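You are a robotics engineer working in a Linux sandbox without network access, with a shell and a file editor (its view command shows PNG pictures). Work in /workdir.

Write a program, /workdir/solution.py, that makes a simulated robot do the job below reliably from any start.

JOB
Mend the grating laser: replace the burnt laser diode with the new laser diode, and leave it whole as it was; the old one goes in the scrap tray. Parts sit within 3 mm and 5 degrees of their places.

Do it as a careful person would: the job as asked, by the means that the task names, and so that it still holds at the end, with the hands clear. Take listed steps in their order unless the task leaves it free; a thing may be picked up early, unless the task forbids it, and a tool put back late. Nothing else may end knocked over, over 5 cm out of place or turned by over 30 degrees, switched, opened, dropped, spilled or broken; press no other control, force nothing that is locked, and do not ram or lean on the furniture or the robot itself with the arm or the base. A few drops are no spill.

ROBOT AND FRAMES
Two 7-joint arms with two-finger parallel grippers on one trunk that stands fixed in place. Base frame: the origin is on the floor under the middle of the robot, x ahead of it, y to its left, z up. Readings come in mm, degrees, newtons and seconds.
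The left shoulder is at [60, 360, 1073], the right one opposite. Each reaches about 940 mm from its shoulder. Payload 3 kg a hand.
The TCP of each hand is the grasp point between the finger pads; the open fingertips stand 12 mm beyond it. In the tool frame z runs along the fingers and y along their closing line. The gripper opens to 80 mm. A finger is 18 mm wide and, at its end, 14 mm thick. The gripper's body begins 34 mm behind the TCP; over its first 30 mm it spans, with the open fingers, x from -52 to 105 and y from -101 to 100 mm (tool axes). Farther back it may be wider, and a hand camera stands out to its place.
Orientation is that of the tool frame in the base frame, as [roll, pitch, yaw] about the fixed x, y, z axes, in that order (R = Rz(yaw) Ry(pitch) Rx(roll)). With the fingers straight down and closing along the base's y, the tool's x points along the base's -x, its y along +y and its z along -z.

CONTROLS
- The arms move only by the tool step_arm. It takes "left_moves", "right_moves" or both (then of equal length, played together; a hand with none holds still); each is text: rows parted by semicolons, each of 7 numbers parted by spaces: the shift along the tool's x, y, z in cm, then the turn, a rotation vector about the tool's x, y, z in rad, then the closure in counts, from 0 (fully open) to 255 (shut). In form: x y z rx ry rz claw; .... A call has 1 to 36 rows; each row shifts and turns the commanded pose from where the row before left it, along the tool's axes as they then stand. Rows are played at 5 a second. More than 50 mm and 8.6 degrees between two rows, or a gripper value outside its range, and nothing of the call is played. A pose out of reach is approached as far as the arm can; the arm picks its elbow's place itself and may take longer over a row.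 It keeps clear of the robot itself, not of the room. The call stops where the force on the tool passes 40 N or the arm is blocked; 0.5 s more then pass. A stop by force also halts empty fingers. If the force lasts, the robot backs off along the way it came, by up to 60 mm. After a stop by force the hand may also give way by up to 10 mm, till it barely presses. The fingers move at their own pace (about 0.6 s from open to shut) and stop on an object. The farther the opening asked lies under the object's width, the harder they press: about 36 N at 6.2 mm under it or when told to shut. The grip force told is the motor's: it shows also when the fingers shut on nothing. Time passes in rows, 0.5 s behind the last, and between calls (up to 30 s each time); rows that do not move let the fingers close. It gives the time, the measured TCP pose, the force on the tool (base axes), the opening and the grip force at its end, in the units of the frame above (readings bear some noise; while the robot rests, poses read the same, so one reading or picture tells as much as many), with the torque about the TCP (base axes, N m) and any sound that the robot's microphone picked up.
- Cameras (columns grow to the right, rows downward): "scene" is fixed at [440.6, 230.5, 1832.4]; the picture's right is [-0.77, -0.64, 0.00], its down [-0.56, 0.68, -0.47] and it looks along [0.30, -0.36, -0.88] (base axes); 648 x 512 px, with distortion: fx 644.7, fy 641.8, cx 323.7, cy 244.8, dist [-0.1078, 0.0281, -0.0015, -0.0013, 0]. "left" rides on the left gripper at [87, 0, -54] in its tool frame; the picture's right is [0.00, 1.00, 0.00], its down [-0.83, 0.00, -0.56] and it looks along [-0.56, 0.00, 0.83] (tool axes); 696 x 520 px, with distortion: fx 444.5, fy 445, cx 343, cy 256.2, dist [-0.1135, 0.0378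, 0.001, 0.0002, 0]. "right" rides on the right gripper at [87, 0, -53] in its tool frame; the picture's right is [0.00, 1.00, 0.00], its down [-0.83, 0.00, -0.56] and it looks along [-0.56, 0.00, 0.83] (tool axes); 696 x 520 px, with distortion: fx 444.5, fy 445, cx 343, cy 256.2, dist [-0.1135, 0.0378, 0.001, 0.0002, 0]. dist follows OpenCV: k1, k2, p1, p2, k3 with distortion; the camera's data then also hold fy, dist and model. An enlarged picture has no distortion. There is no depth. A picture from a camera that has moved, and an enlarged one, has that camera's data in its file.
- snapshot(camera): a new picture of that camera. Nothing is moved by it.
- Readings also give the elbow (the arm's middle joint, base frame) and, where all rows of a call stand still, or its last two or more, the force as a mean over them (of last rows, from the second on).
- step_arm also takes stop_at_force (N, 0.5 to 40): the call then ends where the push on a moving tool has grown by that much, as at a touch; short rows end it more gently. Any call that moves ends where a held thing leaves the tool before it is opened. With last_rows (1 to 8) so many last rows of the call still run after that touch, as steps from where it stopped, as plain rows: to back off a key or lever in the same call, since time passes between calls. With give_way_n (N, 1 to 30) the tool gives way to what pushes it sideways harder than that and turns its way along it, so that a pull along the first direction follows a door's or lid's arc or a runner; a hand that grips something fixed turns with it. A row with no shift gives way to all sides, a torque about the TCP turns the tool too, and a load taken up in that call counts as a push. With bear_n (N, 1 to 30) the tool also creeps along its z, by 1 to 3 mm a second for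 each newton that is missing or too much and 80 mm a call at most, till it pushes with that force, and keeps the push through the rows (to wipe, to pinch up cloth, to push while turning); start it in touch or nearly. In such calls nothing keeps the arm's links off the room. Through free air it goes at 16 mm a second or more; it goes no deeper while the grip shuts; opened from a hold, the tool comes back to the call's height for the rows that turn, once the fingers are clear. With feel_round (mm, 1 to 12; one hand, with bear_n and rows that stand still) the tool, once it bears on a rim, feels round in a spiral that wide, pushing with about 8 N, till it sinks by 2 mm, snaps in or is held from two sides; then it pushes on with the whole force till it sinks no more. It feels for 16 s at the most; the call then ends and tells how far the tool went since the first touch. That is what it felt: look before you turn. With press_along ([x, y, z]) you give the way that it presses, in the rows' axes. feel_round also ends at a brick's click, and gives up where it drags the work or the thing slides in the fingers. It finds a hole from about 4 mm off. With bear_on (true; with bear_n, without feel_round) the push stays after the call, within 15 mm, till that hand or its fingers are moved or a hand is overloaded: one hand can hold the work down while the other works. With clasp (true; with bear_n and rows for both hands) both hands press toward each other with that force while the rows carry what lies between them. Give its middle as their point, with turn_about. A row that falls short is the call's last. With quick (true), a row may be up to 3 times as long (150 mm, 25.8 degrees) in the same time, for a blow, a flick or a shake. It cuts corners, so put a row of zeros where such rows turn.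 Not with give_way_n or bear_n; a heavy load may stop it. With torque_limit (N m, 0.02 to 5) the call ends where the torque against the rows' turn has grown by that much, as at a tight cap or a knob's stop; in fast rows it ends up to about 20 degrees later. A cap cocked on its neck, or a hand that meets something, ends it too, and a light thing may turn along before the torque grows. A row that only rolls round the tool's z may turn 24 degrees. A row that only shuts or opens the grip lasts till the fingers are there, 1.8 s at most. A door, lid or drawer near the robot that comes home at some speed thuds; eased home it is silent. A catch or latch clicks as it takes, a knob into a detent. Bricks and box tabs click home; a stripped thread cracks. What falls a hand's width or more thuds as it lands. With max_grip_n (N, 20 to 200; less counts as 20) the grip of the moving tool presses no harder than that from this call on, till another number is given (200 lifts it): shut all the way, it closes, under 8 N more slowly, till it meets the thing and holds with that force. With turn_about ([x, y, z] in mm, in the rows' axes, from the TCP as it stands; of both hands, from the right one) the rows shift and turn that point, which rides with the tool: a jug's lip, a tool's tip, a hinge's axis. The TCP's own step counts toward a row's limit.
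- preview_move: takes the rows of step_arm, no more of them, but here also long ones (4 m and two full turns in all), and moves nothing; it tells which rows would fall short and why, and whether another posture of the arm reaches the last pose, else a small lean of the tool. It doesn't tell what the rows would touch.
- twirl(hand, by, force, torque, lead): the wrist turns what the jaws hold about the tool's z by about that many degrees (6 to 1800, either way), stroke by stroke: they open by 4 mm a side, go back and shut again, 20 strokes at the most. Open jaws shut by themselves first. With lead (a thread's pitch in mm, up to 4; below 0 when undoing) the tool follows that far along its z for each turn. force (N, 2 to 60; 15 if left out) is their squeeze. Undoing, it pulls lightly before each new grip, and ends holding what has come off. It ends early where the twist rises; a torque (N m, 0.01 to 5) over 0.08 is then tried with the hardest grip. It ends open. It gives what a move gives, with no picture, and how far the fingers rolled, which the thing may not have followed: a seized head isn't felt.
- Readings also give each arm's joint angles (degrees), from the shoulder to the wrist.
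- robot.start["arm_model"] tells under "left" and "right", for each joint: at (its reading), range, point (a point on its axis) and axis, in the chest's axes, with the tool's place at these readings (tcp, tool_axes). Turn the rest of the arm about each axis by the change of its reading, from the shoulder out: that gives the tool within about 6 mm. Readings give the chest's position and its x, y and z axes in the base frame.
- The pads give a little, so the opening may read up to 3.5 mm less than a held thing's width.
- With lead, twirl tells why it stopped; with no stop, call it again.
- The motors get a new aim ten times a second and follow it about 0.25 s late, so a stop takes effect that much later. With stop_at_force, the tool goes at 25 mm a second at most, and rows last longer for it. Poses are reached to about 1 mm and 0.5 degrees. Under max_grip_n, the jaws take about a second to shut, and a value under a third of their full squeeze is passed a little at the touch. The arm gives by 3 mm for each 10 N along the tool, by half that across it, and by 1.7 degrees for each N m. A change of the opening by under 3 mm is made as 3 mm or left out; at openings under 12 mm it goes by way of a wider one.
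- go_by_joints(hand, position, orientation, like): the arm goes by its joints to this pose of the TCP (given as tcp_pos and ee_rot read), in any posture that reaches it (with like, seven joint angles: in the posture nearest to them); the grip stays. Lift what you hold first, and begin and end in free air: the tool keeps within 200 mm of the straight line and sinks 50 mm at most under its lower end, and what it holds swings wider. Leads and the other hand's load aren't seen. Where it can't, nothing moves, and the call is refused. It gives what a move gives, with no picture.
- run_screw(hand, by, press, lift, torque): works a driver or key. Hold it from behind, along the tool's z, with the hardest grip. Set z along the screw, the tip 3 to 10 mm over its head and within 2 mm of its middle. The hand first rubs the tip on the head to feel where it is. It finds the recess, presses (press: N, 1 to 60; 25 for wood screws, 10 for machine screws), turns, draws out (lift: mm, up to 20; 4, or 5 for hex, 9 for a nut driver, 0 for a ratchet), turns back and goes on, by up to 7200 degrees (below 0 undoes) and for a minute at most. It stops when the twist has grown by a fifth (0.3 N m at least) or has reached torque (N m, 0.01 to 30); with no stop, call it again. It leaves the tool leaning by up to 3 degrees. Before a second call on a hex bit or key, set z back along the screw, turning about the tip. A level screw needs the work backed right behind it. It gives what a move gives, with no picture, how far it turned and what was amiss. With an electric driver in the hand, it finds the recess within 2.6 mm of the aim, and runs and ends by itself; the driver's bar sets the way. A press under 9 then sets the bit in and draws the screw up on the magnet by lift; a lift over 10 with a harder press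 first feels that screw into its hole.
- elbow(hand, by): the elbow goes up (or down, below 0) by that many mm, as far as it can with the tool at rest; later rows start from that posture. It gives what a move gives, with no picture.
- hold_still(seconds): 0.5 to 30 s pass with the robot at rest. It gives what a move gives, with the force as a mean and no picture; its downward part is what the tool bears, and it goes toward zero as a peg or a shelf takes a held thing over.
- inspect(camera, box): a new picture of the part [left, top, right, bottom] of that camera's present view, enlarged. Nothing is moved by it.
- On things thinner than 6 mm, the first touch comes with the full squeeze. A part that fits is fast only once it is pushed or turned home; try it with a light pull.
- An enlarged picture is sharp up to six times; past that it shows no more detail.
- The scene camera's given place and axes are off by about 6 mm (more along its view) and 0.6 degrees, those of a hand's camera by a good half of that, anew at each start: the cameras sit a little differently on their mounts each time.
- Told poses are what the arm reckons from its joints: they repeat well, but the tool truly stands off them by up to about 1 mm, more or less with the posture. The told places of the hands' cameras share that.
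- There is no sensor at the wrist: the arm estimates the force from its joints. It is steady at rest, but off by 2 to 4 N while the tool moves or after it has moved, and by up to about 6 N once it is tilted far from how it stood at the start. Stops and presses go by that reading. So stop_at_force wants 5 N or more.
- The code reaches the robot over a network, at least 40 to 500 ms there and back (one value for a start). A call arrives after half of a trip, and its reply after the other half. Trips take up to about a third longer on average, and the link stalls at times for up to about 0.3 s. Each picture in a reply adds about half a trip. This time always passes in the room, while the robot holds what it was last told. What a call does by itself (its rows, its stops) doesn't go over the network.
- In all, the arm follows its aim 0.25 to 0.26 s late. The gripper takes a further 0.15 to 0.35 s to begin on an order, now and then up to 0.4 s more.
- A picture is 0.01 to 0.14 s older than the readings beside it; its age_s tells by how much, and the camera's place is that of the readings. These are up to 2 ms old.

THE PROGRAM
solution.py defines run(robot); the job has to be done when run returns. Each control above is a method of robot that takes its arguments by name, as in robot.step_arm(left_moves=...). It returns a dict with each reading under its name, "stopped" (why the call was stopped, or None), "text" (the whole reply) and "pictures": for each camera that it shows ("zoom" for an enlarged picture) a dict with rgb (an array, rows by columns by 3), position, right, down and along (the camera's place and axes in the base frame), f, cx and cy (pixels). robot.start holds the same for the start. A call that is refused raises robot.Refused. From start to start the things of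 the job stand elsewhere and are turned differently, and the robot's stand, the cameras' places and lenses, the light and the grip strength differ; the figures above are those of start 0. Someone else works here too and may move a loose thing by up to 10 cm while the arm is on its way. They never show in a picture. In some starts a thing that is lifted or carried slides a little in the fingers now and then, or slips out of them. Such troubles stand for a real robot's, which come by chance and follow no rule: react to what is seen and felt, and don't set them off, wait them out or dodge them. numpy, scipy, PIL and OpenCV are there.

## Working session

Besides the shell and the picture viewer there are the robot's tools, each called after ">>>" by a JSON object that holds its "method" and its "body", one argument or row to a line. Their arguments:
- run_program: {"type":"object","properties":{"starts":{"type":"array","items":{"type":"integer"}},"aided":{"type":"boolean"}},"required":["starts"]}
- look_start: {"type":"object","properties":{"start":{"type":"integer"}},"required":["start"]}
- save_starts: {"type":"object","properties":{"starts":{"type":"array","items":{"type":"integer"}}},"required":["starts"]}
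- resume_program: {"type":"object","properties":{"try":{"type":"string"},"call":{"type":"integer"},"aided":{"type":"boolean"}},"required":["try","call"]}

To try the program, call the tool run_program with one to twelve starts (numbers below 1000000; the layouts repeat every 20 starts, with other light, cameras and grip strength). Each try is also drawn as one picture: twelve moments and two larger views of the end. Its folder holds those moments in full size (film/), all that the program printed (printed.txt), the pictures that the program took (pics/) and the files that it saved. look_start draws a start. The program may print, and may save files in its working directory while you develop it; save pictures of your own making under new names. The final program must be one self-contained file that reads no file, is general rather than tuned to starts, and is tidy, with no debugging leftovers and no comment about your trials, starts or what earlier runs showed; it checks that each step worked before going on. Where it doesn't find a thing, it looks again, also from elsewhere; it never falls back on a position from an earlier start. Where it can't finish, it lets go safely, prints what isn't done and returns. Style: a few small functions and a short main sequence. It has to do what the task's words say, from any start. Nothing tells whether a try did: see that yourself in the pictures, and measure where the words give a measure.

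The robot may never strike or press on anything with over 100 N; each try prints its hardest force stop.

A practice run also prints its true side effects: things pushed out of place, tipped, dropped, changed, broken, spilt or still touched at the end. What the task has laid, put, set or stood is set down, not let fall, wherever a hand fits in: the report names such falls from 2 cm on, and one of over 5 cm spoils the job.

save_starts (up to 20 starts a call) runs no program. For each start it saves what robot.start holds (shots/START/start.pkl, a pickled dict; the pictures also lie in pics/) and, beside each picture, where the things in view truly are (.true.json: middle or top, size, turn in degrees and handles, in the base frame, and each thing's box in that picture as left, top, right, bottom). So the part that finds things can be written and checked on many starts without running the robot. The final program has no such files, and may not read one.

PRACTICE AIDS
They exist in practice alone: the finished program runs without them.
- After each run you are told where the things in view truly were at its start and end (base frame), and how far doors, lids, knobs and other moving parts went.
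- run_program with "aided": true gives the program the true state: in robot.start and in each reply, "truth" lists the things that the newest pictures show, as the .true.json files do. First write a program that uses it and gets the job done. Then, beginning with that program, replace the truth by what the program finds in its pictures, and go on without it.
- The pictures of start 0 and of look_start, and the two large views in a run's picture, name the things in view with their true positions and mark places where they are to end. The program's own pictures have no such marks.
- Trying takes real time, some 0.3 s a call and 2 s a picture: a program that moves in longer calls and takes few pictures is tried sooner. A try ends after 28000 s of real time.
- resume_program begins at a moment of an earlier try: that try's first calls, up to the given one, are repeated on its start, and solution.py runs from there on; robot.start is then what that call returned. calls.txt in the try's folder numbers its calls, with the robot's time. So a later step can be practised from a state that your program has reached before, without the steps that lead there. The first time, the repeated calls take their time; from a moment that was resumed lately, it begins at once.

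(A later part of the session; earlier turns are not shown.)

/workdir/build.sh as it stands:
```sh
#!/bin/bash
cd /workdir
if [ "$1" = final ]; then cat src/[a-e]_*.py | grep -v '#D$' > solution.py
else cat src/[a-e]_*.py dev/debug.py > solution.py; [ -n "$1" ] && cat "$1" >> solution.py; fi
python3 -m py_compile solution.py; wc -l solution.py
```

```bash
cd /workdir && cat src/c_*.py src/d_*.py
```

```text
# ---------------------------------------------------------------- arms

PAD = np.array([(10.4, -1.5, 8.6), (10.4, 9.2, 8.6), (10.4, 9.3, -5.4), (-7, -.15, -6.5), (-7, 8.2, -6.5),
                (-4.3, -1.2, 7), (-.3, -1.6, 8.6)])  # a finger pad's outline, y from its gripping face
HAND = np.array([[(-21, 21), (-102, 102), (-105, -34)], [(-26, 26), (-85, 85), (-105, -50)], [(-32, 32), (-55, 55), (-105, -50)],
                 [(-53, -19), (-17, 17), (-82, -44)], [(73, 97), (-14, 14), (-82, -48)],
                 [(25, 110), (-14, 14), (-100, -63)], [(-52, 46), (-82, 82), (-147, -105)],
                 [(-48, 48), (-48, 48), (-260, -147)]], float)
HAND_SHELL = shell(HAND, 10)
REACH = 716  # from the shoulder to the wrist


def fingers(opening):
    return np.array([[(-9, 9), sorted((s * opening / 2, s * (opening / 2 + thick))), z]
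                     for s in (-1, 1) for thick, z in ((15, (-6, 12)), (21, (-18, -6)), (27, (-34, -18)))], float)


def hand_points(T, opening):
    return apply(T, np.vstack([HAND_SHELL, shell(fingers(opening))]))


def on_tips(station, opening):
    """The tool's pose when the fingertips, not the TCP, are at the station's height."""
    return tool(raised(station, station[2] - lowest(tool(station), fingers(opening))))


class Arm:
    def __init__(self, robot, side):
        self.robot, self.side, self.sign = robot, side, 1 if side == 'left' else -1
        self.shoulder = np.add(robot.start['chest position'], robot.start['arm_model'][side]['point'][0])
        self.load = self.grip = self.white = None  # grip: the load's pose in the tool frame
        self.opening, self.offset, self.snapped = 80, np.zeros(3), False
        self.read(robot.start)
        self.posture = self.joints

    def read(self, reply):
        self.T = pose(reply[self.side + '_tcp_pos'], *reply[self.side + '_ee_rot'][::-1])
        self.station, self.width = self.station_of(self.T), reply[self.side + '_grip_width']
        self.joints, self.force = list(reply[self.side + '_joint angles']), norm(reply[self.side + '_force'])
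        self.snapped |= bool(re.search('heard:.*snap', reply.get('text', '')))

    def station_of(self, T):
        yaw, lean, tilt = np.degrees(np.arctan2([-T[1, 0], -T[2, 0], T[2, 1]], [-T[0, 0], np.hypot(*T[:2, 0]), -T[2, 2]]))
        middle = -72 * self.sign  # of the wrist's range
        return np.array([*T[:3, 3], (yaw - middle + 180) % 360 - 180 + middle, lean, tilt])

    def wrist(self, T):
        towards = apply(inv(T), self.shoulder)[:2]
        return apply(T, [*(88 * towards / norm(towards)), -207])

    def slack(self, station):
        """How far the station lies inside the arm's reach and its wrist's range."""
        span = max(norm(self.wrist(tool(raised(station, z))) - self.shoulder) for z in (0, 50))
        out = station[:2] - self.shoulder[:2]
        twist = self.sign * (np.degrees(np.arctan2(out[1], out[0])) - station[3])
        outwards = station[4] * np.cos(np.radians(twist))
        return min(REACH - span, span - 360 - 2 * outwards, (twist + 115) / 1.5, (195 - twist) / 1.5)

    def over(self, station):
        return near(self.T, tool(raised(station, 60)), 16, 20)

    def within_reach(self, station):
        while norm(self.wrist(tool(station)) - self.shoulder) > REACH:
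            station = station + np.append(self.shoulder - station[:3], [0, 0, 0]) * [.01, .01, 0, 0, 0, 0]
        return station

    def rows(self, stations):
        poses = [self.T] + [tool(s) for s in stations]
        steps = [inv(a) @ b for a, b in zip(poses, poses[1:])]
        return [[*(d[:3, 3] / 10), *Rotation.from_matrix(d[:3, :3]).as_rotvec()] for d in steps]

    def moves(self, rows):
        claw = round(255 * (1 - self.opening / 80))
        return {self.side + '_moves': '; '.join(' '.join(f'{v:.5f}' for v in row) + f' {claw}' for row in rows)}

    def can_follow(self, path):
        rows = self.rows(path[::-1 - len(path) // 36][::-1])
        return re.search('every row is in reach|the other arm', self.robot.preview_move(**self.moves(rows))['text'])

    def play(self, rows, **options):
        for i in range(0, len(rows), 36):
            reply = self.robot.step_arm(**self.moves(rows[i:i + 36]), **options)
            self.read(reply)
            if self.load and self.width < 9:
                self.load.fallen = True
                raise Trouble(f'the {self.unload().name} left the fingers')
            if reply['stopped']:
                break
        return reply

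    def follow(self, path, step=25, **options):
        legs = [between(a, b, step) for a, b in zip([self.station, *path], path)]
        return self.play(self.rows(np.vstack(legs)), **options)

    def move(self, *path, step=25):
        """Go through free air, and settle on the last station."""
        for _ in range(3):
            stopped = self.follow([*path, path[-1], path[-1]], step)['stopped']
            if stopped or near(self.T, tool(path[-1]), 2.5, 1.5):
                break
            path = path[-1:]
        if stopped or not near(self.T, tool(path[-1]), 5, 3):
            raise Trouble(f'the {self.side} hand did not get through: {stopped or "out of reach"}')

    def unwind(self, station):
        """Go by the joints to a station in free air, back into the arm's first posture."""
        T = tool(station)
        angles = Rotation.from_matrix(T[:3, :3]).as_euler('xyz', degrees=True)
        self.read(self.robot.go_by_joints(hand=self.side, position=T[:3, 3].tolist(), orientation=angles.tolist(),
                                          like=self.posture))

    def lift(self, by, step=10):
        self.move(self.within_reach(raised(self.station, by)), step=step)

    def press(self, force, radius=0, **options):
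        """Push straight down, going round a level circle of this radius meanwhile."""
        circle = lathe((radius / 10, 0))[::4] @ self.T[:3, :3]
        rows = np.pad(np.diff(circle, axis=0, prepend=0, append=0), ((0, 0), (0, 3)))
        return self.play(rows, bear_n=force, press_along=list(-self.T[2, :3]), **options)

    def ease_off(self):
        self.press(2)

    def touch(self, station, force=7):
        """Go slowly to the station or until something is met; give the height above the station."""
        self.follow([station], 2.5, stop_at_force=force)
        return self.station[2] - station[2]

    def set_opening(self, opening):
        self.opening = opening
        self.play([[0] * 6])

    def grasp(self):
        """Shut in small steps: at full pace the fingers would flick a light thing against its neighbours."""
        for opening in (*(self.opening - 3.2 * np.arange(1, 4)), 0):
            self.set_opening(opening)

    def unload(self):
        thing, self.load = self.load, None
        thing.pose = level(self.T @ self.grip)
        return thing

    def release(self):
        """Open a little and rise clear."""
        if self.load:
            self.unload()
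        self.set_opening(min(self.width + 9, 80))
        self.lift(45)

    def picture(self):
        return Picture(self.robot.snapshot(camera=self.side)['pictures'][self.side], self.white, self.offset)

    def enlarged(self, pic, points):
        """A picture enlarged to the points, or pic itself where they already fill it."""
        uv = pic.project(points)
        half = max(58, .6 * np.ptp(uv[:, 0]) + 10, .8 * np.ptp(uv[:, 1]) + 14) * np.array([1, .75])
        if half[0] > 270:
            return pic
        middle = (uv.min(0) + uv.max(0)) / 2
        middle -= (middle - pic.K[:2, 2]) * -pic.lens[0] * (norm(middle - pic.K[:2, 2]) / pic.K[0, 0]) ** 2
        middle = np.clip(middle, half, pic.size - half)
        box = [int(v) for v in (*(middle - half), *(middle + half))]
        close = Picture(self.robot.inspect(camera=self.side, box=box)['pictures']['zoom'], pic.white, self.offset)
        points = grid(range(20, close.size[0], 20), range(20, close.size[1], 20), [1]) @ inv(close.K).T @ close.axes
        points = close.place + 100 * points
        gain = np.median(close.at(close.tone[..., 2], points) - pic.at(pic.tone[..., 2], points))
        close.white = pic.white + (0, 0, gain)
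        return close

    def calibrate(self):
        """Learn the bench's colour, and the camera's true place from where it shows the open pads."""
        self.white, self.offset = None, np.zeros(3)
        pic = self.picture()
        self.white, pic = pic.white, pic.within(self.T)
        model = [('black', (PAD + (0, self.width / 2, 0)) * (1, s, 1)) for s in (-1, 1)]
        shifts = grid(*[np.arange(-12, 13, 1.5)] * 3)
        seeds = [pose(shifts[likeness(pic, model, np.eye(4), shifts).argmax()]), *map(pose, grid(*[(-3, 0, 3)] * 3))]
        share, T = fits(pic, model, seeds, np.array([5, 5, 5, 0, 0, 0]), 3)[0]
        note('pads', self.side, f'{share:.2f}', -T[:3, 3]) #D
        if share > .6:
            self.offset = pic.axes @ -T[:3, 3]
        return share > .6

    def measure_grip(self):
        """See how the load sits between the pads, in which it can slide and swivel; small changes are likelier."""
        close = self.enlarged(self.picture(), apply(self.T @ self.grip, self.load.points))
        seeds = [pose((x, 0, z), 0, swivel) @ self.grip for x, z, swivel in grid((0, -6, 6), (0, 6), range(-32, 33, 8))]
        play = np.array([3, 1, 3, 1, 3, 4 if self.width > 25 else 1])
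        share, grip = max(fits(close.within(self.T), self.load.model, seeds, play, 4),
                          key=lambda f: 100 * f[0] - min(sum(apart(f[1] @ inv(self.grip), np.eye(4))), 20))
        note('grip', self.load.name, f'{share:.2f}', show(inv(self.grip) @ grip), shot=(close, self.load, self.T @ grip)) #D
        if share < .3:
            raise Trouble(f'the {self.load.name} is not seen in the hand')
        self.grip = grip


# ---------------------------------------------------------------- the bench: looking and planning

# Stations of the left hand from the bench's centre, 'aside' from its shoulder. The right one's are mirrored.
POSTS = {'lookout': (-210, 230, 330, -42, 8), 'overhead': (-90, 60, 260, -15, 0), 'aside': (450, 180, 110, -30, 0)}
SPAN = (205, 450)  # of the free bench top about its centre; the leaflet with its drawings of the parts lies beyond


def all_round(T, cost=0):
    return [(turned(T, yaw), cost) for yaw in range(0, 360, 12)]


class Bench:
    """What is known of the work, and the two arms."""

    def __init__(self, robot):
        self.arms = [Arm(robot, 'right'), Arm(robot, 'left')]
        self.hood, self.laser, self.tray, self.holder = make_hood(), make_laser(), make_tray(), make_holder()
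        self.burnt, self.new = make_diode('burnt diode', 'black'), make_diode('new diode', 'brass')
        self.things = [self.hood, self.laser, self.tray, self.holder, self.burnt, self.new]
        self.centre = np.array([700., 0, 870])  # where to look first; corrected once the hood is seen
        self.views, self.clutter = [], np.zeros((0, 3))
        self.home = self.seat = None  # where the hand found the hood: in the base frame, and on the laser as watched
        self.watcher, self.tried = self.arms[0], []

    @property
    def height(self):
        return self.centre[2]

    def other(self, arm):
        return self.arms[arm is self.arms[0]]

    def known(self, *skip):
        return [thing for thing in self.things if thing.pose is not None and thing not in skip]

    def post(self, arm, name):
        x, y, z, yaw, lean = POSTS[name]
        origin = arm.shoulder if name == 'aside' else self.centre
        return arm.within_reach(np.array([*(origin + (x, y * arm.sign, z)), yaw * arm.sign, lean, 0]))

    def at(self, arm, name):
        return near(arm.T, tool(self.post(arm, name)), 6, 3)

    def withdraw(self, arm):
        """Bring a hand to its lookout, with the arm untwisted."""
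        lookout = self.post(arm, 'lookout')
        try:
            if not self.at(arm, 'lookout'):
                self.travel(arm, lookout, 80)
        except Trouble:
            if arm.station[2] < self.height + 150:
                raise
        if not self.at(arm, 'lookout') or max(abs(arm.joints[2]), abs(arm.joints[4])) > 30:
            with suppress(arm.robot.Refused):
                arm.unwind(lookout)

    def park(self, looker=None):
        """Withdraw both hands; one that stands aside stays there unless it is to look."""
        for arm in sorted(self.arms, key=lambda a: (self.at(a, 'aside'), -a.station[2])):
            if arm is looker or not self.at(arm, 'aside'):
                self.withdraw(arm)

    def make_way(self, arm):
        """Leave the whole bench to this arm."""
        other = self.other(arm)
        if not self.at(other, 'aside'):
            self.withdraw(other)
            other.move(self.post(other, 'aside'))

    def on_hood(self, thing, T):
        """Whether what looks like the thing at T is only a label on the hood."""
        return self.hood in self.known(thing) and gap(self.hood.pose, self.hood.boxes, T[None, :3, 3]) < 4

    def look(self, arm, thing, pic=None):
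        """Find the thing with this arm's camera from where it is; where it was last is tried first."""
        pic = pic or arm.picture()
        play = thing.play + np.multiply(thing.fallen, (0, 0, 4, 8, 8, 0))

        def around(place, rests, span, count):
            return [T for rest in rests for T in guesses(pic, thing.model, pose([*place, self.height]) @ rest, span, count)]

        def confirmed(seeds):
            seen = []
            for share, T in fits(pic, thing.model, seeds, play, max(4, np.ptp(thing.points) / 12)):
                if share > .25 and len(seen) < 3 and not any(near(T, S, 9, 10) for S in seen):
                    seen.append(T)
                    close = arm.enlarged(pic, apply(T, np.vstack([points for _, points in thing.model])))
                    rough_share = share #D
                    share, T = fits(close, thing.model, thing.variants(T), play, 3)[0]
                    note('look', arm.side, thing.name, f'{rough_share:.2f} {share:.2f}', show(T), shot=(close, thing, T)) #D
                    if share > thing.proof_at(T) and not self.on_hood(thing, T):
                        if thing is self.hood and thing.pose is not None and T[:3, 0] @ thing.pose[:3, 0] < 0:
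                            T = T @ pose(yaw=180)
                        thing.pose = T
                        return True
            note('look', arm.side, thing.name, 'NOT SEEN', shot=(pic, thing, None)) #D
            return False

        seeds = [] if thing.pose is None else thing.variants(thing.pose)
        if thing.fallen:
            seeds += around(thing.pose[:2, 3], thing.tumbles, (80, 80), 2)
            seeds += [] if thing is self.hood else thing.variants(self.laser.pose @ SOCKET)
        return confirmed(seeds) or confirmed(around(self.centre[:2], thing.rests, SPAN, 6))

    def look_round(self, arm, thing):
        """Look at the thing and, in the same picture, at a diode's neighbours."""
        pic = arm.picture()
        found = self.look(arm, thing, pic)
        for other in (self.holder, self.tray, self.laser):
            if found and thing in (self.burnt, self.new) and (other.pose is None or near(other.pose, thing.pose, 90)):
                self.look(arm, other, pic)
        return found

    def search(self, thing, arms=None):
        """Find the thing from the lookouts, else from overhead; give the arm that saw it."""
        for overhead, arm in product((False, True), arms or self.arms):
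            self.park(arm)
            if overhead:
                self.make_way(arm)
                self.travel(arm, self.post(arm, 'overhead'), 80)
            if self.look_round(arm, thing):
                return arm
        raise Trouble(f'the {thing.name} is nowhere to be seen')

    def peer(self, thing):
        """Take a close look at the thing and its neighbours with the nearer hand."""
        arm = self.arms[int(thing.pose[1, 3] > 0)]
        self.make_way(arm)
        self.travel(arm, arm.within_reach(np.array([*thing.pose[:3, 3] + (0, 0, 120), -30 * arm.sign, 0, 0])), 80)
        self.look_round(arm, thing)

    def backdrop(self):
        """Keep-out slope behind the work, where the leaflet leans."""
        foot = 15 + max([self.centre[0] + 100] + [thing.bulk()[:, 0].max() for thing in self.known(self.hood)])
        y, z = grid(np.arange(-500, 500, 12), np.arange(0, 270, 12)).T
        return np.stack([foot + .7 * z, self.centre[1] + y, self.height + z], 1)

    def scenery(self, *skip):
        return np.vstack([self.clutter, self.backdrop()] + [thing.bulk() for thing in self.known(*skip)])

    def obstacles(self, arm, *skip):
        """Points of everything that this arm's hand must keep clear of."""
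        other = self.other(arm)
        return np.vstack([self.scenery(arm.load, *skip), hand_points(other.T, other.width)])

    def room(self, arm, station, opening, points, load=None, grip=None, beneath=0):
        """Least clearance of the hand and its load at a station. The fingers get by with less, and
        what lies more than `beneath` under them or under the load does not count."""
        T, tips = tool(station), fingers(opening)
        wrist = arm.wrist(T)
        rooms = [gap(T, HAND, points), lowest(T, HAND) - self.height,
                 2 * gap(T, tips, points[points[:, 2] > lowest(T, tips) - beneath]) + 1,
                 cdist([wrist], points).min() - 60, wrist[2] - 60 - self.height]
        if load:
            rooms.append(gap(T @ grip, load.boxes, points[points[:, 2] > lowest(T @ grip, load.boxes) - beneath]) + 3)
        return min(rooms)

    def best(self, arm, places, grip, opening, points, load=None):
        """Of places, given as (pose, cost), the easiest for a thing in this grip: (ease, station, pose).
        Ease is the clearance, up to 14 mm, less the cost; a place without clearance never wins."""
        found = (-99, None, None)
        for T, cost in places:
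            station = arm.station_of(T @ inv(grip))
            cost += norm((station - arm.station)[:4]) / 300 + max(0, -arm.sign * station[1] - 60) / 50
            room = min(arm.slack(station) / 2, 14)
            if room > 0 and room - cost > found[0] and abs(station[4]) < 65 and abs(station[5]) < 30:
                seated = near(T, self.laser.pose, 70)
                room = min(room, self.room(arm, station, opening, points, None if seated else load, grip))
                if room > 0 and room - cost > found[0]:
                    found = room - cost, station, T
        return found

    def plan(self, thing, grips, goals, least, aid=None):
        """The easiest way (arm, grip, opening, station) to take a thing so that it can be put on one of the
        goals, or None. Grips are (pose, opening, cost); aid(arm, station) is the ease of the other hand's part."""
        points, takes = self.scenery(thing), []
        facings = {opening: self.facings(thing, opening) for opening in {grip[1] for grip in grips}}
        for arm, (grip, opening, cost) in product(self.arms, grips):
            for place in facings[opening]:
                ease, station, _ = self.best(arm, [place], grip, opening, points)
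                if ease > least:
                    extra = 4 * sum(a is arm and norm(s - station) < 12 for a, s in self.tried) + 2 * (not arm.over(station))
                    takes.append((ease - cost - extra, cost + extra, arm, grip, opening, station))
        top, way, onward = -99, None, {}
        for ease, cost, arm, grip, opening, station in sorted(takes, key=lambda t: -t[0]):
            if ease > top:
                if (arm, id(grip)) not in onward:
                    onward[arm, id(grip)] = self.best(arm, goals, grip, opening, points, thing)[0]
                later = min(onward[arm, id(grip)], aid(arm, station) if aid else 99)
                ease = min(ease, later - cost)
                if later > least and ease > top and arm.can_follow(self.route(arm, raised(station, 50), 80) + [station]):
                    top, way = ease, (arm, grip, opening, station)
        if way: note('way', thing.name, way[0].side, f'{top:.1f}', way[3], way[2], len(takes)) #D
        return way

    def facings(self, thing, opening):
        """Poses as which a thing may be taken: a lying diode lines up as the fingers close."""
        if thing is self.hood:
            return [(thing.pose, 0)]
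        if on_end(thing.pose):
            return all_round(level(thing.pose))
        return [(turned(thing.pose, yaw), abs(yaw) / 5) for yaw in np.array([0, -1, 1]) * (15 if opening < 30 else 8)]

    def route(self, arm, goal, opening):
        """The lowest clear way to a station: up, across and down."""
        points = self.obstacles(arm)
        for rise in range(0, 241, 15):
            top = min(arm.station[2], goal[2]) + rise
            ends = [raised(s, max(top - s[2], 0)) for s in (arm.station, goal)]
            path = [arm.within_reach(s) for s in (ends[0], *between(*ends))]
            if all(lowest(tool(s), fingers(opening)) > self.height + 15 and
                   self.room(arm, s, opening, points, arm.load, arm.grip, 15) > 14 and
                   (not arm.load or lowest(tool(s) @ arm.grip, arm.load.boxes) > self.height + 15) for s in path):
                break
        return path + [goal]

    def travel(self, arm, goal, opening=None):
        path = self.route(arm, goal, opening or arm.width)
        if opening not in (None, arm.opening):
            arm.move(path[0])
            arm.opening = opening
        arm.move(*path)

    def roughness(self, T, radius):
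        """How far from bare the bench looks round T, in the view that shows it best."""
        points = apply(T, grid(*[np.linspace(-r, r, 25) for r in radius], [0]))
        return min(pic.at(edges, points, 9).max() for pic, edges in self.views)

    def bare_spots(self, xs, ys, radius, count):
        """The barest places of a grid, as (pose, cost)."""
        spots = [pose((x, y, self.height)) for x, y in grid(xs, ys)]
        costs = 40 * np.array([self.roughness(T, radius) for T in spots])
        return [(spots[i], costs[i] - costs.min()) for i in costs.argsort()[:count]]
```

```bash
cd /workdir && cat src/e_*.py; cat dev/debug.py
```

```text
# ---------------------------------------------------------------- grips and places

def grip_on(rest, tips, opening, cost):
    """The grip (pose, opening, cost) that a hand gets on a thing at `rest` with its fingertips at `tips`."""
    return inv(on_tips(np.array(tips, float), opening)) @ rest, opening, cost


def secure(grip):
    """Whether enough of a diode's body lies well inside the pads."""
    x, _, z = apply(grip[0], grid([0], [0], range(-12, 13))).T
    return np.sum((np.abs(x) < 6.5) & (z < 8.6)) > 4


# The hood is taken by the sides of its handle or, failing that, by the ends.
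HOOD_GRIPS = [grip_on(np.eye(4), (0, 0, 60, yaw, lean, 0), 32, abs(lean) / 20)
              for yaw, lean in product((0, 180), (-50, -40, -30, -15, 0, 10, 20))]
HOOD_GRIPS += [grip_on(np.eye(4), (0, 0, 60, yaw, lean, 0), 66, 6 + abs(lean) / 20)
               for yaw, lean in product((90, 270), (-55, -45, -30, -15, 0, 15, 30, 45))]
# Slanted grips serve both a lying and an upright diode; flat ones take a lying diode by its sides or its ends.
SLANTED_GRIPS = [grip_on(LYING, (5, 0, .5, 0, -lean, 0), 25, abs(lean - 46) / 4) for lean in (40, 46, 52)]
FLAT_GRIPS = [grip_on(LYING, (x, y, .5, yaw, lean, tilt), 25, (abs(x) + abs(tilt)) / 3 + abs(y) + abs(lean) / 20)
              for x, (y, tilt), yaw, lean in product((0, -7, 7, -12, 12), ((0, 0), (-2.5, 0), (2.5, 0), (0, -8), (0, 8)),
                                                     (0, 180), (-45, -30, -15, 0, 15, 26))]
FLAT_GRIPS += [grip_on(LYING, (-5, y, z, yaw, lean, 0), 44, 2 + abs(y) / 3 + z / 2 + abs(lean) / 20)
               for y, z, yaw, lean in product((0, -5, 5), (.5, 3), (90, 270), (-45, -35, -27, -20, -12, 0, 15, 26))]
FLAT_GRIPS = list(filter(secure, FLAT_GRIPS))
HOLD_SPOTS = [(-57, 0), (-54, -25), (-6, -31), (8, -23), (4, 26)]  # on the plate, in the laser's frame


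def hood_spots(bench):
    x, y = bench.laser.pose[:2, 3]
    spots = bench.bare_spots(x + np.arange(-45, 16, 15), y + np.outer((-1, 1), (210, 230, 250)).ravel(), (55, 75), 6)
    return [(T @ pose(yaw=heading(bench.hood.pose) + yaw), cost + abs(yaw) / 20) for T, cost in spots for yaw in (0, -25, 25)]


def diode_spots(bench):
    """Bare places beside the tray."""
    x, y = bench.tray.pose[:2, 3]
    spots = bench.bare_spots(x + np.arange(-45, 16, 20), y + np.arange(-240, 241, 30), (35, 35), 10)
    return [place for T, cost in spots for place in all_round(T @ LYING, cost)]


def regrip_spots(bench):
    """Those of the bare places from which the new diode can be taken in a slanted grip."""
    grip, opening, _ = SLANTED_GRIPS[1]
    around = [(arm, bench.obstacles(arm, bench.new)) for arm in bench.arms]
    rated = [(T, max(bench.best(arm, [(T, cost)], grip, opening, points)[0] for arm, points in around))
             for T, cost in diode_spots(bench)]
    good = min(8, max(ease for _, ease in rated))
    return [(T, max(0, good - ease)) for T, ease in rated if ease > good - 6]


def tray_spots(bench):
    return [place for x, (pitch, z) in product((0, -12, 12), ((90, 8), (65, 14)))
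            for place in all_round(bench.tray.pose @ pose((x, 0, TRAY_FLOOR + z), 0, pitch), (90 - pitch) / 6)]


def socket_spots(bench):
    return all_round(bench.laser.pose @ SOCKET)


def hold_spots(bench, arm):
    """Poses in which this hand's shut fingertips can press on the laser's plate."""
    points, places = bench.scenery(), []
    for (x, y), yaw, lean, tilt in product(HOLD_SPOTS, range(0, 360, 10), (-55, -40, 30, 43), (0, -14, 14)):
        T = bench.laser.pose @ on_tips(np.array([x, y, PLATE, yaw, lean, tilt], float), 0)
        towards = (bench.burnt.pose - T)[:2, 3]
        ease = bench.best(arm, [(T, 0)], np.eye(4), 0, points)[0]
        if ease > 3:
            cost = (abs(y) + max(x, 0) + 3 * abs(tilt)) / 12 + 8 - ease / 2 - 4 * T[:2, 2] @ towards / norm(towards)
            places.append((T, cost))
    return sorted(places, key=lambda place: place[1])


def best_hold(bench, puller, station, places):
    """The (ease, station) at which the other hand keeps clear of one that pulls from this station."""
    swept = np.vstack([hand_points(tool(raised(station, z)), 22) for z in (-12, 0, 15, 30)])
    opposite = [(T, cost) for T, cost in places if T[:2, 2] @ tool(station)[:2, 2] < -.15]
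    return bench.best(bench.other(puller), opposite, np.eye(4), 0, swept)[:2]


# ---------------------------------------------------------------- handling

def approach(bench, thing, *wishes):
    """Bring a hand over the thing as last seen from close by; None where no grip suits."""
    arm = None
    for _ in range(5):
        way = bench.plan(thing, *wishes)
        if not way or (way[0] is arm and arm.over(way[3])):
            return way
        arm, _, _, station = way
        bench.make_way(arm)
        bench.travel(arm, raised(station, 60), 80)
        if not bench.look_round(arm, thing):
            break
    bench.tried.append((arm, station))
    raise Trouble(f'the {thing.name} is not where it was seen')


def take(bench, thing, grips, goals, least=-9, aid=None):
    """Close a hand on the thing in a grip that suits one of the goals; give the arm, or None."""
    way = approach(bench, thing, grips, goals, least, aid)
    if not way:
        return None
    arm, grip, opening, station = way
    arm.set_opening(opening)
    arm.move(raised(station, 45), raised(station, 24))
    short = arm.touch(station)
    if short < 3.5:
        arm.grasp()
    note('take', thing.name, f'short {short:.1f} width {arm.width}') #D
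    if short >= 3.5 or not 10 < arm.width < opening - 4:
        bench.tried.append((arm, station))
        arm.release()
        raise Trouble(f'the fingers missed the {thing.name}')
    thing.fallen = False
    arm.load, arm.grip = thing, pose((station - arm.station)[:3] @ arm.T[:3, :3] * (1, 0, 1)) @ grip
    return arm


def pick(bench, thing, grips, goals, least=-9):
    """Take a loose thing and lift it; it is put back if it slides meanwhile. Give the arm, or None."""
    arm = take(bench, thing, grips, goals, least)
    if arm:
        width, station = arm.width, arm.station
        arm.lift(20)
        if abs(arm.width - width) > .8:
            thing.fallen = True
            arm.touch(station, 6)
            arm.release()
            raise Trouble(f'the {thing.name} slid in the fingers')
    return arm


def carry(bench, arm, goals, above):
    """Bring the load over the easiest goal, see how it sits in the hand, and give that goal."""
    for _ in range(3):
        grip = arm.grip
        _, station, goal = bench.best(arm, goals, grip, arm.width + 9, bench.obstacles(arm), arm.load)
        note('carry', arm.load.name, f'{_:.1f}', station) #D
        if goal is None:
            raise Trouble(f'there is no room to put the {arm.load.name}')
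        bench.travel(arm, raised(station, above))
        arm.measure_grip()
        if near(grip, arm.grip, 8, 6):
            return goal
    raise Trouble(f'the {arm.load.name} keeps sliding in the fingers')


def carry_to(bench, arm, target, goals_of, above):
    """Carry the load over a goal on the target, and give that goal as seen from there."""
    for _ in range(3):
        before, goal = target.pose, carry(bench, arm, goals_of(bench), above)
        if not bench.look(arm, target):
            break
        if near(before, target.pose, 10, 10):
            return target.pose @ inv(before) @ goal
    raise Trouble(f'the {target.name} is not where it was')


def lay(arm, goal):
    """Set the load down on the goal beneath it and let go."""
    station = arm.station_of(goal @ inv(arm.grip))
    arm.move(raised(station, 22))
    short = arm.touch(raised(station, -10), 6) - 10
    note('lay', arm.load.name, f'short {short:.1f}') #D
    if abs(short) > 7:
        raise Trouble(f'the {arm.load.name} finds no footing there')
    arm.release()


def pull_out(bench, arm):
    """Draw the diode out of its socket while the other hand holds the laser down."""
    helper, station = bench.other(arm), arm.station
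    _, hold = best_hold(bench, arm, station, hold_spots(bench, helper))
    if hold is None:
        raise Trouble('there is no room to hold the laser down')
    above = raised(hold, 12)
    behind = above - np.append(50 * tool(hold)[:3, 2], [0, 0, 0])
    bench.travel(helper, behind, 0)
    try:
        bumped = helper.follow([above], 4, stop_at_force=9)['stopped']
        short = 99 if bumped else helper.touch(raised(hold, -10)) - 10
        note('hold', helper.side, f'{_:.1f}', hold, f'short {short:.1f}') #D
        if not -5 < short < 6:
            bench.tried.append((arm, station))
            raise Trouble('the fingertips missed the laser')
        helper.press(26, bear_on=True)
        try:
            arm.lift(30, 2.5)
            if arm.force > 13:
                arm.follow([station], 2.5)
                raise Trouble('the burnt diode sits fast')
        finally:
            helper.ease_off()
    finally:
        helper.move(*([] if helper.station[2] > above[2] else [above]), behind, step=8)
        bench.make_way(arm)


def sink(arm, seat, above, rim):
    """Lower the load into its seat, feeling for it where it stops higher than `rim`; give the seat's station."""
    station = arm.station_of(seat @ inv(arm.grip))
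    arm.move(raised(station, above))
    short = arm.touch(raised(station, -6), 6) - 6
    note('sink', arm.load.name, f'short {short:.1f}', arm.station - station) #D
    if rim < short < 16:
        arm.press(10, feel_round=4)
        arm.ease_off()
        note('felt', arm.station - station) #D
    return station


def push_home(arm, force, radii):
    """Push down, wiggling ever wider against the friction, until the diode is heard to snap in."""
    for radius in radii:
        if not arm.snapped:
            arm.press(force, radius)
            note('pushed', force, radius, arm.snapped) #D
    arm.ease_off()


def regroup(bench):
    """Set down whatever is held, unless it sits fast, and go back to the lookouts."""
    for arm in bench.arms:
        if arm.load and not arm.follow([raised(arm.station, 20)], 2, stop_at_force=7)['stopped']:
            try:
                bench.make_way(arm)
                lay(arm, carry(bench, arm, hood_spots(bench) if arm.load is bench.hood else diode_spots(bench), 30))
            except Trouble:
                if arm.load:
                    arm.touch(raised(arm.station, bench.height - arm.station[2]), 6)
        if arm.load:
            arm.release()
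    bench.park()


# ---------------------------------------------------------------- the job

def survey(bench):
    """finding the laser and the scrap tray"""
    for arm in bench.arms:
        bench.park(arm)
        if not arm.calibrate():
            bench.make_way(arm)
            bench.travel(arm, bench.post(arm, 'overhead'), 80)
            arm.calibrate()
    bench.search(bench.hood)
    bench.laser.pose = level(bench.hood.pose) @ inv(COVER)
    bench.centre = bench.laser.pose[:3, 3] - (50, 0, 0)
    cells = bench.centre + grid(range(-300, 300, 6), range(-500, 500, 6), [12])
    for arm in bench.arms:
        bench.park(arm)
        pic = arm.picture()
        smooth = cv2.GaussianBlur(pic.tone, (0, 0), 1.5)
        bench.views.append((pic, norm(cv2.morphologyEx(smooth, cv2.MORPH_GRADIENT, np.ones((3, 3))), axis=2)))
        bench.clutter = np.vstack([bench.clutter, cells[pic.at(pic.mask('blue'), cells) > 0] + (0, 0, 12)])
        for thing in (bench.tray, bench.holder, bench.new):
            if thing.pose is None:
                bench.look(arm, thing, pic)
    if bench.tray.pose is None:
        bench.search(bench.tray)


def watch_laser(bench):
    """The laser's pose, always seen in the same way so that the errors of two looks cancel."""
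    bench.laser.pose[2, 3] = bench.height
    bench.watcher = bench.search(bench.laser, [bench.watcher, bench.other(bench.watcher)])
    return bench.laser.pose


def take_hood(bench, goals):
    arm = take(bench, bench.hood, HOOD_GRIPS, goals)
    if not arm:
        raise Trouble('the hood is out of reach')
    return arm


def put_hood_aside(bench):
    """Lay the hood on a bare place, unless it already stands clear of the laser."""
    if near(bench.hood.pose, bench.laser.pose, 150) or not upright(bench.hood.pose):
        arm = take_hood(bench, hood_spots(bench))
        arm.measure_grip()
        if bench.home is None:
            bench.home = level(arm.T @ arm.grip)
            bench.laser.pose = bench.home @ inv(COVER)
        arm.lift(12, 3)
        arm.lift(48)
        lay(arm, carry(bench, arm, hood_spots(bench), 30))


def open_laser(bench):
    """taking the hood off"""
    undisturbed = bench.home is None
    bench.search(bench.hood)
    put_hood_aside(bench)
    seen = watch_laser(bench)
    if undisturbed and near(seen @ COVER, bench.home, 12):
        bench.seat = inv(seen) @ bench.home
    bench.burnt.pose = seen @ SOCKET
    note('seat', show(inv(seen) @ bench.home)) #D


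def in_tray(bench, diode):
    return (np.abs(apply(inv(bench.tray.pose), diode.pose[:3, 3])) < (42, 32, 24)).all()


def in_socket(bench, diode):
    if diode.pose is not None: note('in socket', diode.name, apply(inv(bench.laser.pose @ SOCKET), diode.pose[:3, 3])) #D
    return diode.pose is not None and upright(diode.pose) and near(diode.pose, bench.laser.pose @ SOCKET, 13)


def find_with_laser(bench, diode):
    """Look for the laser and for a diode, which goes along with it while in the socket."""
    riding = in_socket(bench, diode)
    arm = bench.search(bench.laser)
    if riding:
        diode.pose = bench.laser.pose @ SOCKET
    bench.search(diode, [arm, bench.other(arm)])


def take_burnt_diode(bench):
    if not in_socket(bench, bench.burnt):
        return pick(bench, bench.burnt, SLANTED_GRIPS + FLAT_GRIPS, tray_spots(bench))
    places = {arm: hold_spots(bench, bench.other(arm)) for arm in bench.arms}
    arm = take(bench, bench.burnt, SLANTED_GRIPS, tray_spots(bench), -9,
               lambda arm, station: best_hold(bench, arm, station, places[arm])[0])
    if arm:
        pull_out(bench, arm)
    return arm


def scrap_burnt_diode(bench):
    """putting the burnt diode in the scrap tray"""
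    diode, tray = bench.burnt, bench.tray
    bench.search(tray)
    find_with_laser(bench, diode)
    if in_tray(bench, diode):
        return
    arm = take_burnt_diode(bench)
    if not arm:
        raise Trouble('the burnt diode is out of reach')
    lay(arm, carry_to(bench, arm, tray, tray_spots, 40))
    if not (bench.look(arm, tray) and bench.look(arm, diode) and in_tray(bench, diode)):
        raise Trouble('the burnt diode is not seen in the tray')


def pick_new_diode(bench):
    """Pick the new diode up in a slanted grip, laying it on a better place first where need be."""
    arm = pick(bench, bench.new, SLANTED_GRIPS, socket_spots(bench), 4)
    if arm:
        return arm
    bench.peer(bench.new)
    spots = regrip_spots(bench)
    arm = pick(bench, bench.new, FLAT_GRIPS, spots)
    if arm:
        lay(arm, carry(bench, arm, spots, 30))
        return pick(bench, bench.new, SLANTED_GRIPS, socket_spots(bench))


def insert_new_diode(bench):
    """Put the pin into the socket, push as hard as the grip allows and let go; give the arm."""
    arm = pick_new_diode(bench)
    if not arm:
        raise Trouble('the new diode is out of reach')
    station = sink(arm, carry_to(bench, arm, bench.laser, socket_spots, 45), 16, 7.5)
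    push_home(arm, 24, (0, 1.5))
    note('inserted', arm.station - station) #D
    if not arm.snapped and arm.station[2] - station[2] > 7.5:
        raise Trouble('the new diode does not go in')
    arm.release()
    return arm


def press_new_diode(bench):
    """Press on the diode's head with the lowest edge of the shut fingertips; give the arm."""
    way = approach(bench, bench.new, SLANTED_GRIPS, socket_spots(bench), -9)
    if not (way and in_socket(bench, bench.new)):
        raise Trouble('the new diode cannot be pressed home')
    arm, _, _, station = way
    station[:3] += apply(bench.new.pose, (0, 0, 12.4)) - apply(tool(station), (8 * np.sign(station[4]), 0, 11))
    arm.set_opening(0)
    arm.move(raised(station, 30), raised(station, 12))
    short = arm.touch(raised(station, -8)) - 8
    note('thumb', f'short {short:.1f}', station) #D
    if abs(short) < 7:
        push_home(arm, 30, range(4))
    arm.lift(30)
    return arm


def fit_new_diode(bench):
    """fitting the new diode"""
    diode, laser = bench.new, bench.laser
    find_with_laser(bench, diode)
    arm = None if in_socket(bench, diode) else insert_new_diode(bench)
    if not (arm and arm.snapped):
        arm = press_new_diode(bench)
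    if bench.look_round(arm, diode):
        home = in_socket(bench, diode) and (arm.snapped or (diode.pose - laser.pose @ SOCKET)[2, 3] < 1.5)
    else:
        home = arm.snapped
    if not home:
        raise Trouble('the new diode is not home')


def hood_seat(bench):
    """Where the hood belongs: at the first try, where it was, shifted as the laser has been since;
    after any mishap, where a close look shows the laser."""
    seen, seat, bench.seat = watch_laser(bench), bench.seat, None
    if seat is None:
        bench.peer(bench.laser)
        seen, seat = bench.laser.pose, turned(COVER, 180 * (seen[:3, 0] @ bench.home[:3, 0] < 0))
    return pose([*(seen @ seat)[:2, 3], bench.home[2, 3]], heading(seen @ seat))


def close_laser(bench):
    """putting the hood back"""
    hood = bench.hood
    bench.search(hood)
    put_hood_aside(bench)
    seat = hood_seat(bench)
    arm = take_hood(bench, [(seat, 0)])
    arm.lift(20)
    station = sink(arm, carry(bench, arm, [(seat, 0)], 62), 58, 2)
    if abs(arm.station[2] - station[2]) > 3.5:
        raise Trouble('the hood does not go down')
    arm.release()
    seen = bench.look(arm, hood)
    note('closed', show(inv(seat) @ hood.pose)) #D
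    if not (seen and near(hood.pose, seat, 8, 4) and upright(hood.pose, 1.8) and hood.pose[2, 3] - seat[2, 3] < 3):
        hood.fallen = True
        raise Trouble('the hood sits askew')


def persist(robot, bench, step):
    """Do a step, beginning it anew from a fresh look after each mishap."""
    for attempt in range(6):
        try:
            if attempt:
                regroup(bench)
            note('STEP', step.__name__, attempt) #D
            step(bench)
            return True
        except (Trouble, robot.Refused) as trouble:
            note('TROUBLE', trouble) #D
            print(f'{step.__name__}: {trouble}'[:150])
    return False


def run(robot):
    bench = Bench(robot)
    steps = [survey, open_laser, scrap_burnt_diode, fit_new_diode, close_laser]
    while steps and persist(robot, bench, steps[0]):
        steps.pop(0)
    persist(robot, bench, regroup)
    print('Not done: ' + ', '.join(step.__doc__ for step in steps) if steps else 'The laser is mended.')


# ================= dev only
import pickle, traceback, time
np.set_printoptions(precision=1, suppress=True, linewidth=220)
_LOG, _TRUTH, _SHOTS, _N = [], {}, [], [0]
_out = open('debug.txt', 'w')
_NAMES = {'hood': 'laser hood', 'laser': 'grating laser', 'scrap tray': 'scrap tray', 'diode holder': 'diode holder', 'new diode': 'new laser diode', 'burnt diode': 'burnt laser diode'}
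def show(T):
    return f'{T[:3, 3]} yaw {np.degrees(np.arctan2(-T[0, 1], T[1, 1])):.1f} z {np.round(T[:3, 2], 3).tolist()}'
def note(*a, shot=None):
    extra = ''
    if shot:
        pic, thing, T = shot
        t = _TRUTH.get(_NAMES[thing.name])
        if t and T is not None:
            mid = {'hood': [0, 0, 38.5], 'laser': [0, 0, 25], 'scrap tray': [0, 0, 11], 'diode holder': [0, 0, 9]}.get(thing.name, [0, 0, -5])
            extra = f'  ERR {apply(T, mid) - t["centre"]} tyaw {t["yaw"]} tilt {t["tilt"]}'
        im = np.clip(pic.rgb[:, :, ::-1] * 1.2, 0, 255).astype(np.uint8).copy()
        if T is not None:
            for c, own, n in outline(pic, thing.model, T):
                for q in pic.project(apply(T, own)): cv2.circle(im, tuple(np.round(q).astype(int)), 1, (0, 255, 0), -1)
        name = f'shot{len(_SHOTS):03d}'
        cv2.putText(im, ' '.join(map(str, a))[:44], (5, 510), 0, .8, (255, 255, 0), 2)
        cv2.imwrite(name + '.jpg', im); extra += ' ' + name
        _SHOTS.append(dict(call=_N[0], data=pic.data, white=pic.white, offset=pic.offset, name=thing.name, T=T, truth=t, note=str(a)))
    print(f'[{_N[0]}]', *a, extra, file=_out, flush=True)
_init = Picture.__init__
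def _keep(self, data, white=None, offset=(0, 0, 0)):
    _init(self, data, white, offset); self.data, self.offset = data, offset
Picture.__init__ = _keep
class _Spy:
    def __init__(s, robot): s.robot, s.start, s.Refused = robot, robot.start, robot.Refused
    def __getattr__(s, name):
        def call(**k):
            r = getattr(s.robot, name)(**k); _N[0] += 1
            for x in r.get('truth') or []: _TRUTH[x['name']] = x
            if name == 'step_arm':
                h = 'left' if 'left_moves' in k else 'right'
                more = [x for x in r['text'].split('\n') if x.startswith('heard')]
                print(f'    <{_N[0]}> {h[0]} t {r["t"]} n {k[h + "_moves"].count(";") + 1}', np.array(r[h + '_tcp_pos']), np.array(r[h + '_ee_rot']), 'F', np.array(r[h + '_force']), 'w', r[h + '_grip_width'], 'J', np.round(r[h + '_joint angles']).astype(int),
                      {a: b for a, b in k.items() if 'moves' not in a and a != 'press_along'} or '', r['stopped'] or '', *more, file=_out, flush=True)
            if name == 'preview_move' and 'every row is in reach' not in r['text']: note('PREVIEW', r['text'][:400])
            return r
        return call
_run = run
def run(robot):
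    try: _run(_Spy(robot))
    except Exception as e:
        print(traceback.format_exc(), file=_out, flush=True); print('CRASH', repr(e)[:200])
    finally: pickle.dump(_SHOTS, open('shots.pkl', 'wb'))
```

```bash
cd /workdir && ./build.sh && cat dev/brief.sh && cat dev/log.sh
```

```text
1295 solution.py
#!/bin/bash
W=${W:-150} dev/log.sh $1 "${2:-STEP open}" | grep -E "DROP|TRUE|take |TROUBLE|heard|sink|pushed|closed|felt|lay |${3:-XXXX}" | uniq -f1 | sed -E 's/ <([0-9]+)> .*heard/<\1> heard/'
#!/bin/bash
# usage: log.sh run_start [from-regex] [a]  (a = also moves)
f=runs/$1/debug.txt
if [ "$3" = a ]; then sed -n "/${2:-STEP}/,\$p" $f; else sed -n "/${2:-STEP}/,\$p" $f | grep -E '^\[|heard|stopped|Trouble|Error' | grep -vE 'as much as was asked.*[^p]$'; fi | sed -E "s/stopped in row ([0-9]+) \((left|right) hand\): the force on the tool changed.*was asked;.{0,200}(heard.*)?$/TOUCH\1 \3/; s/\{'stop_at_force': ([0-9]+)\}/sf\1/; s/ z \[(-?0\.0), (-?0\.0), 1\.0\]//; s/ tyaw/ ty/; s/ tilt 0//; s/shot0?/s/; s/  +/ /g; s/\[ /[/g" | cut -c1-${W:-170}
```

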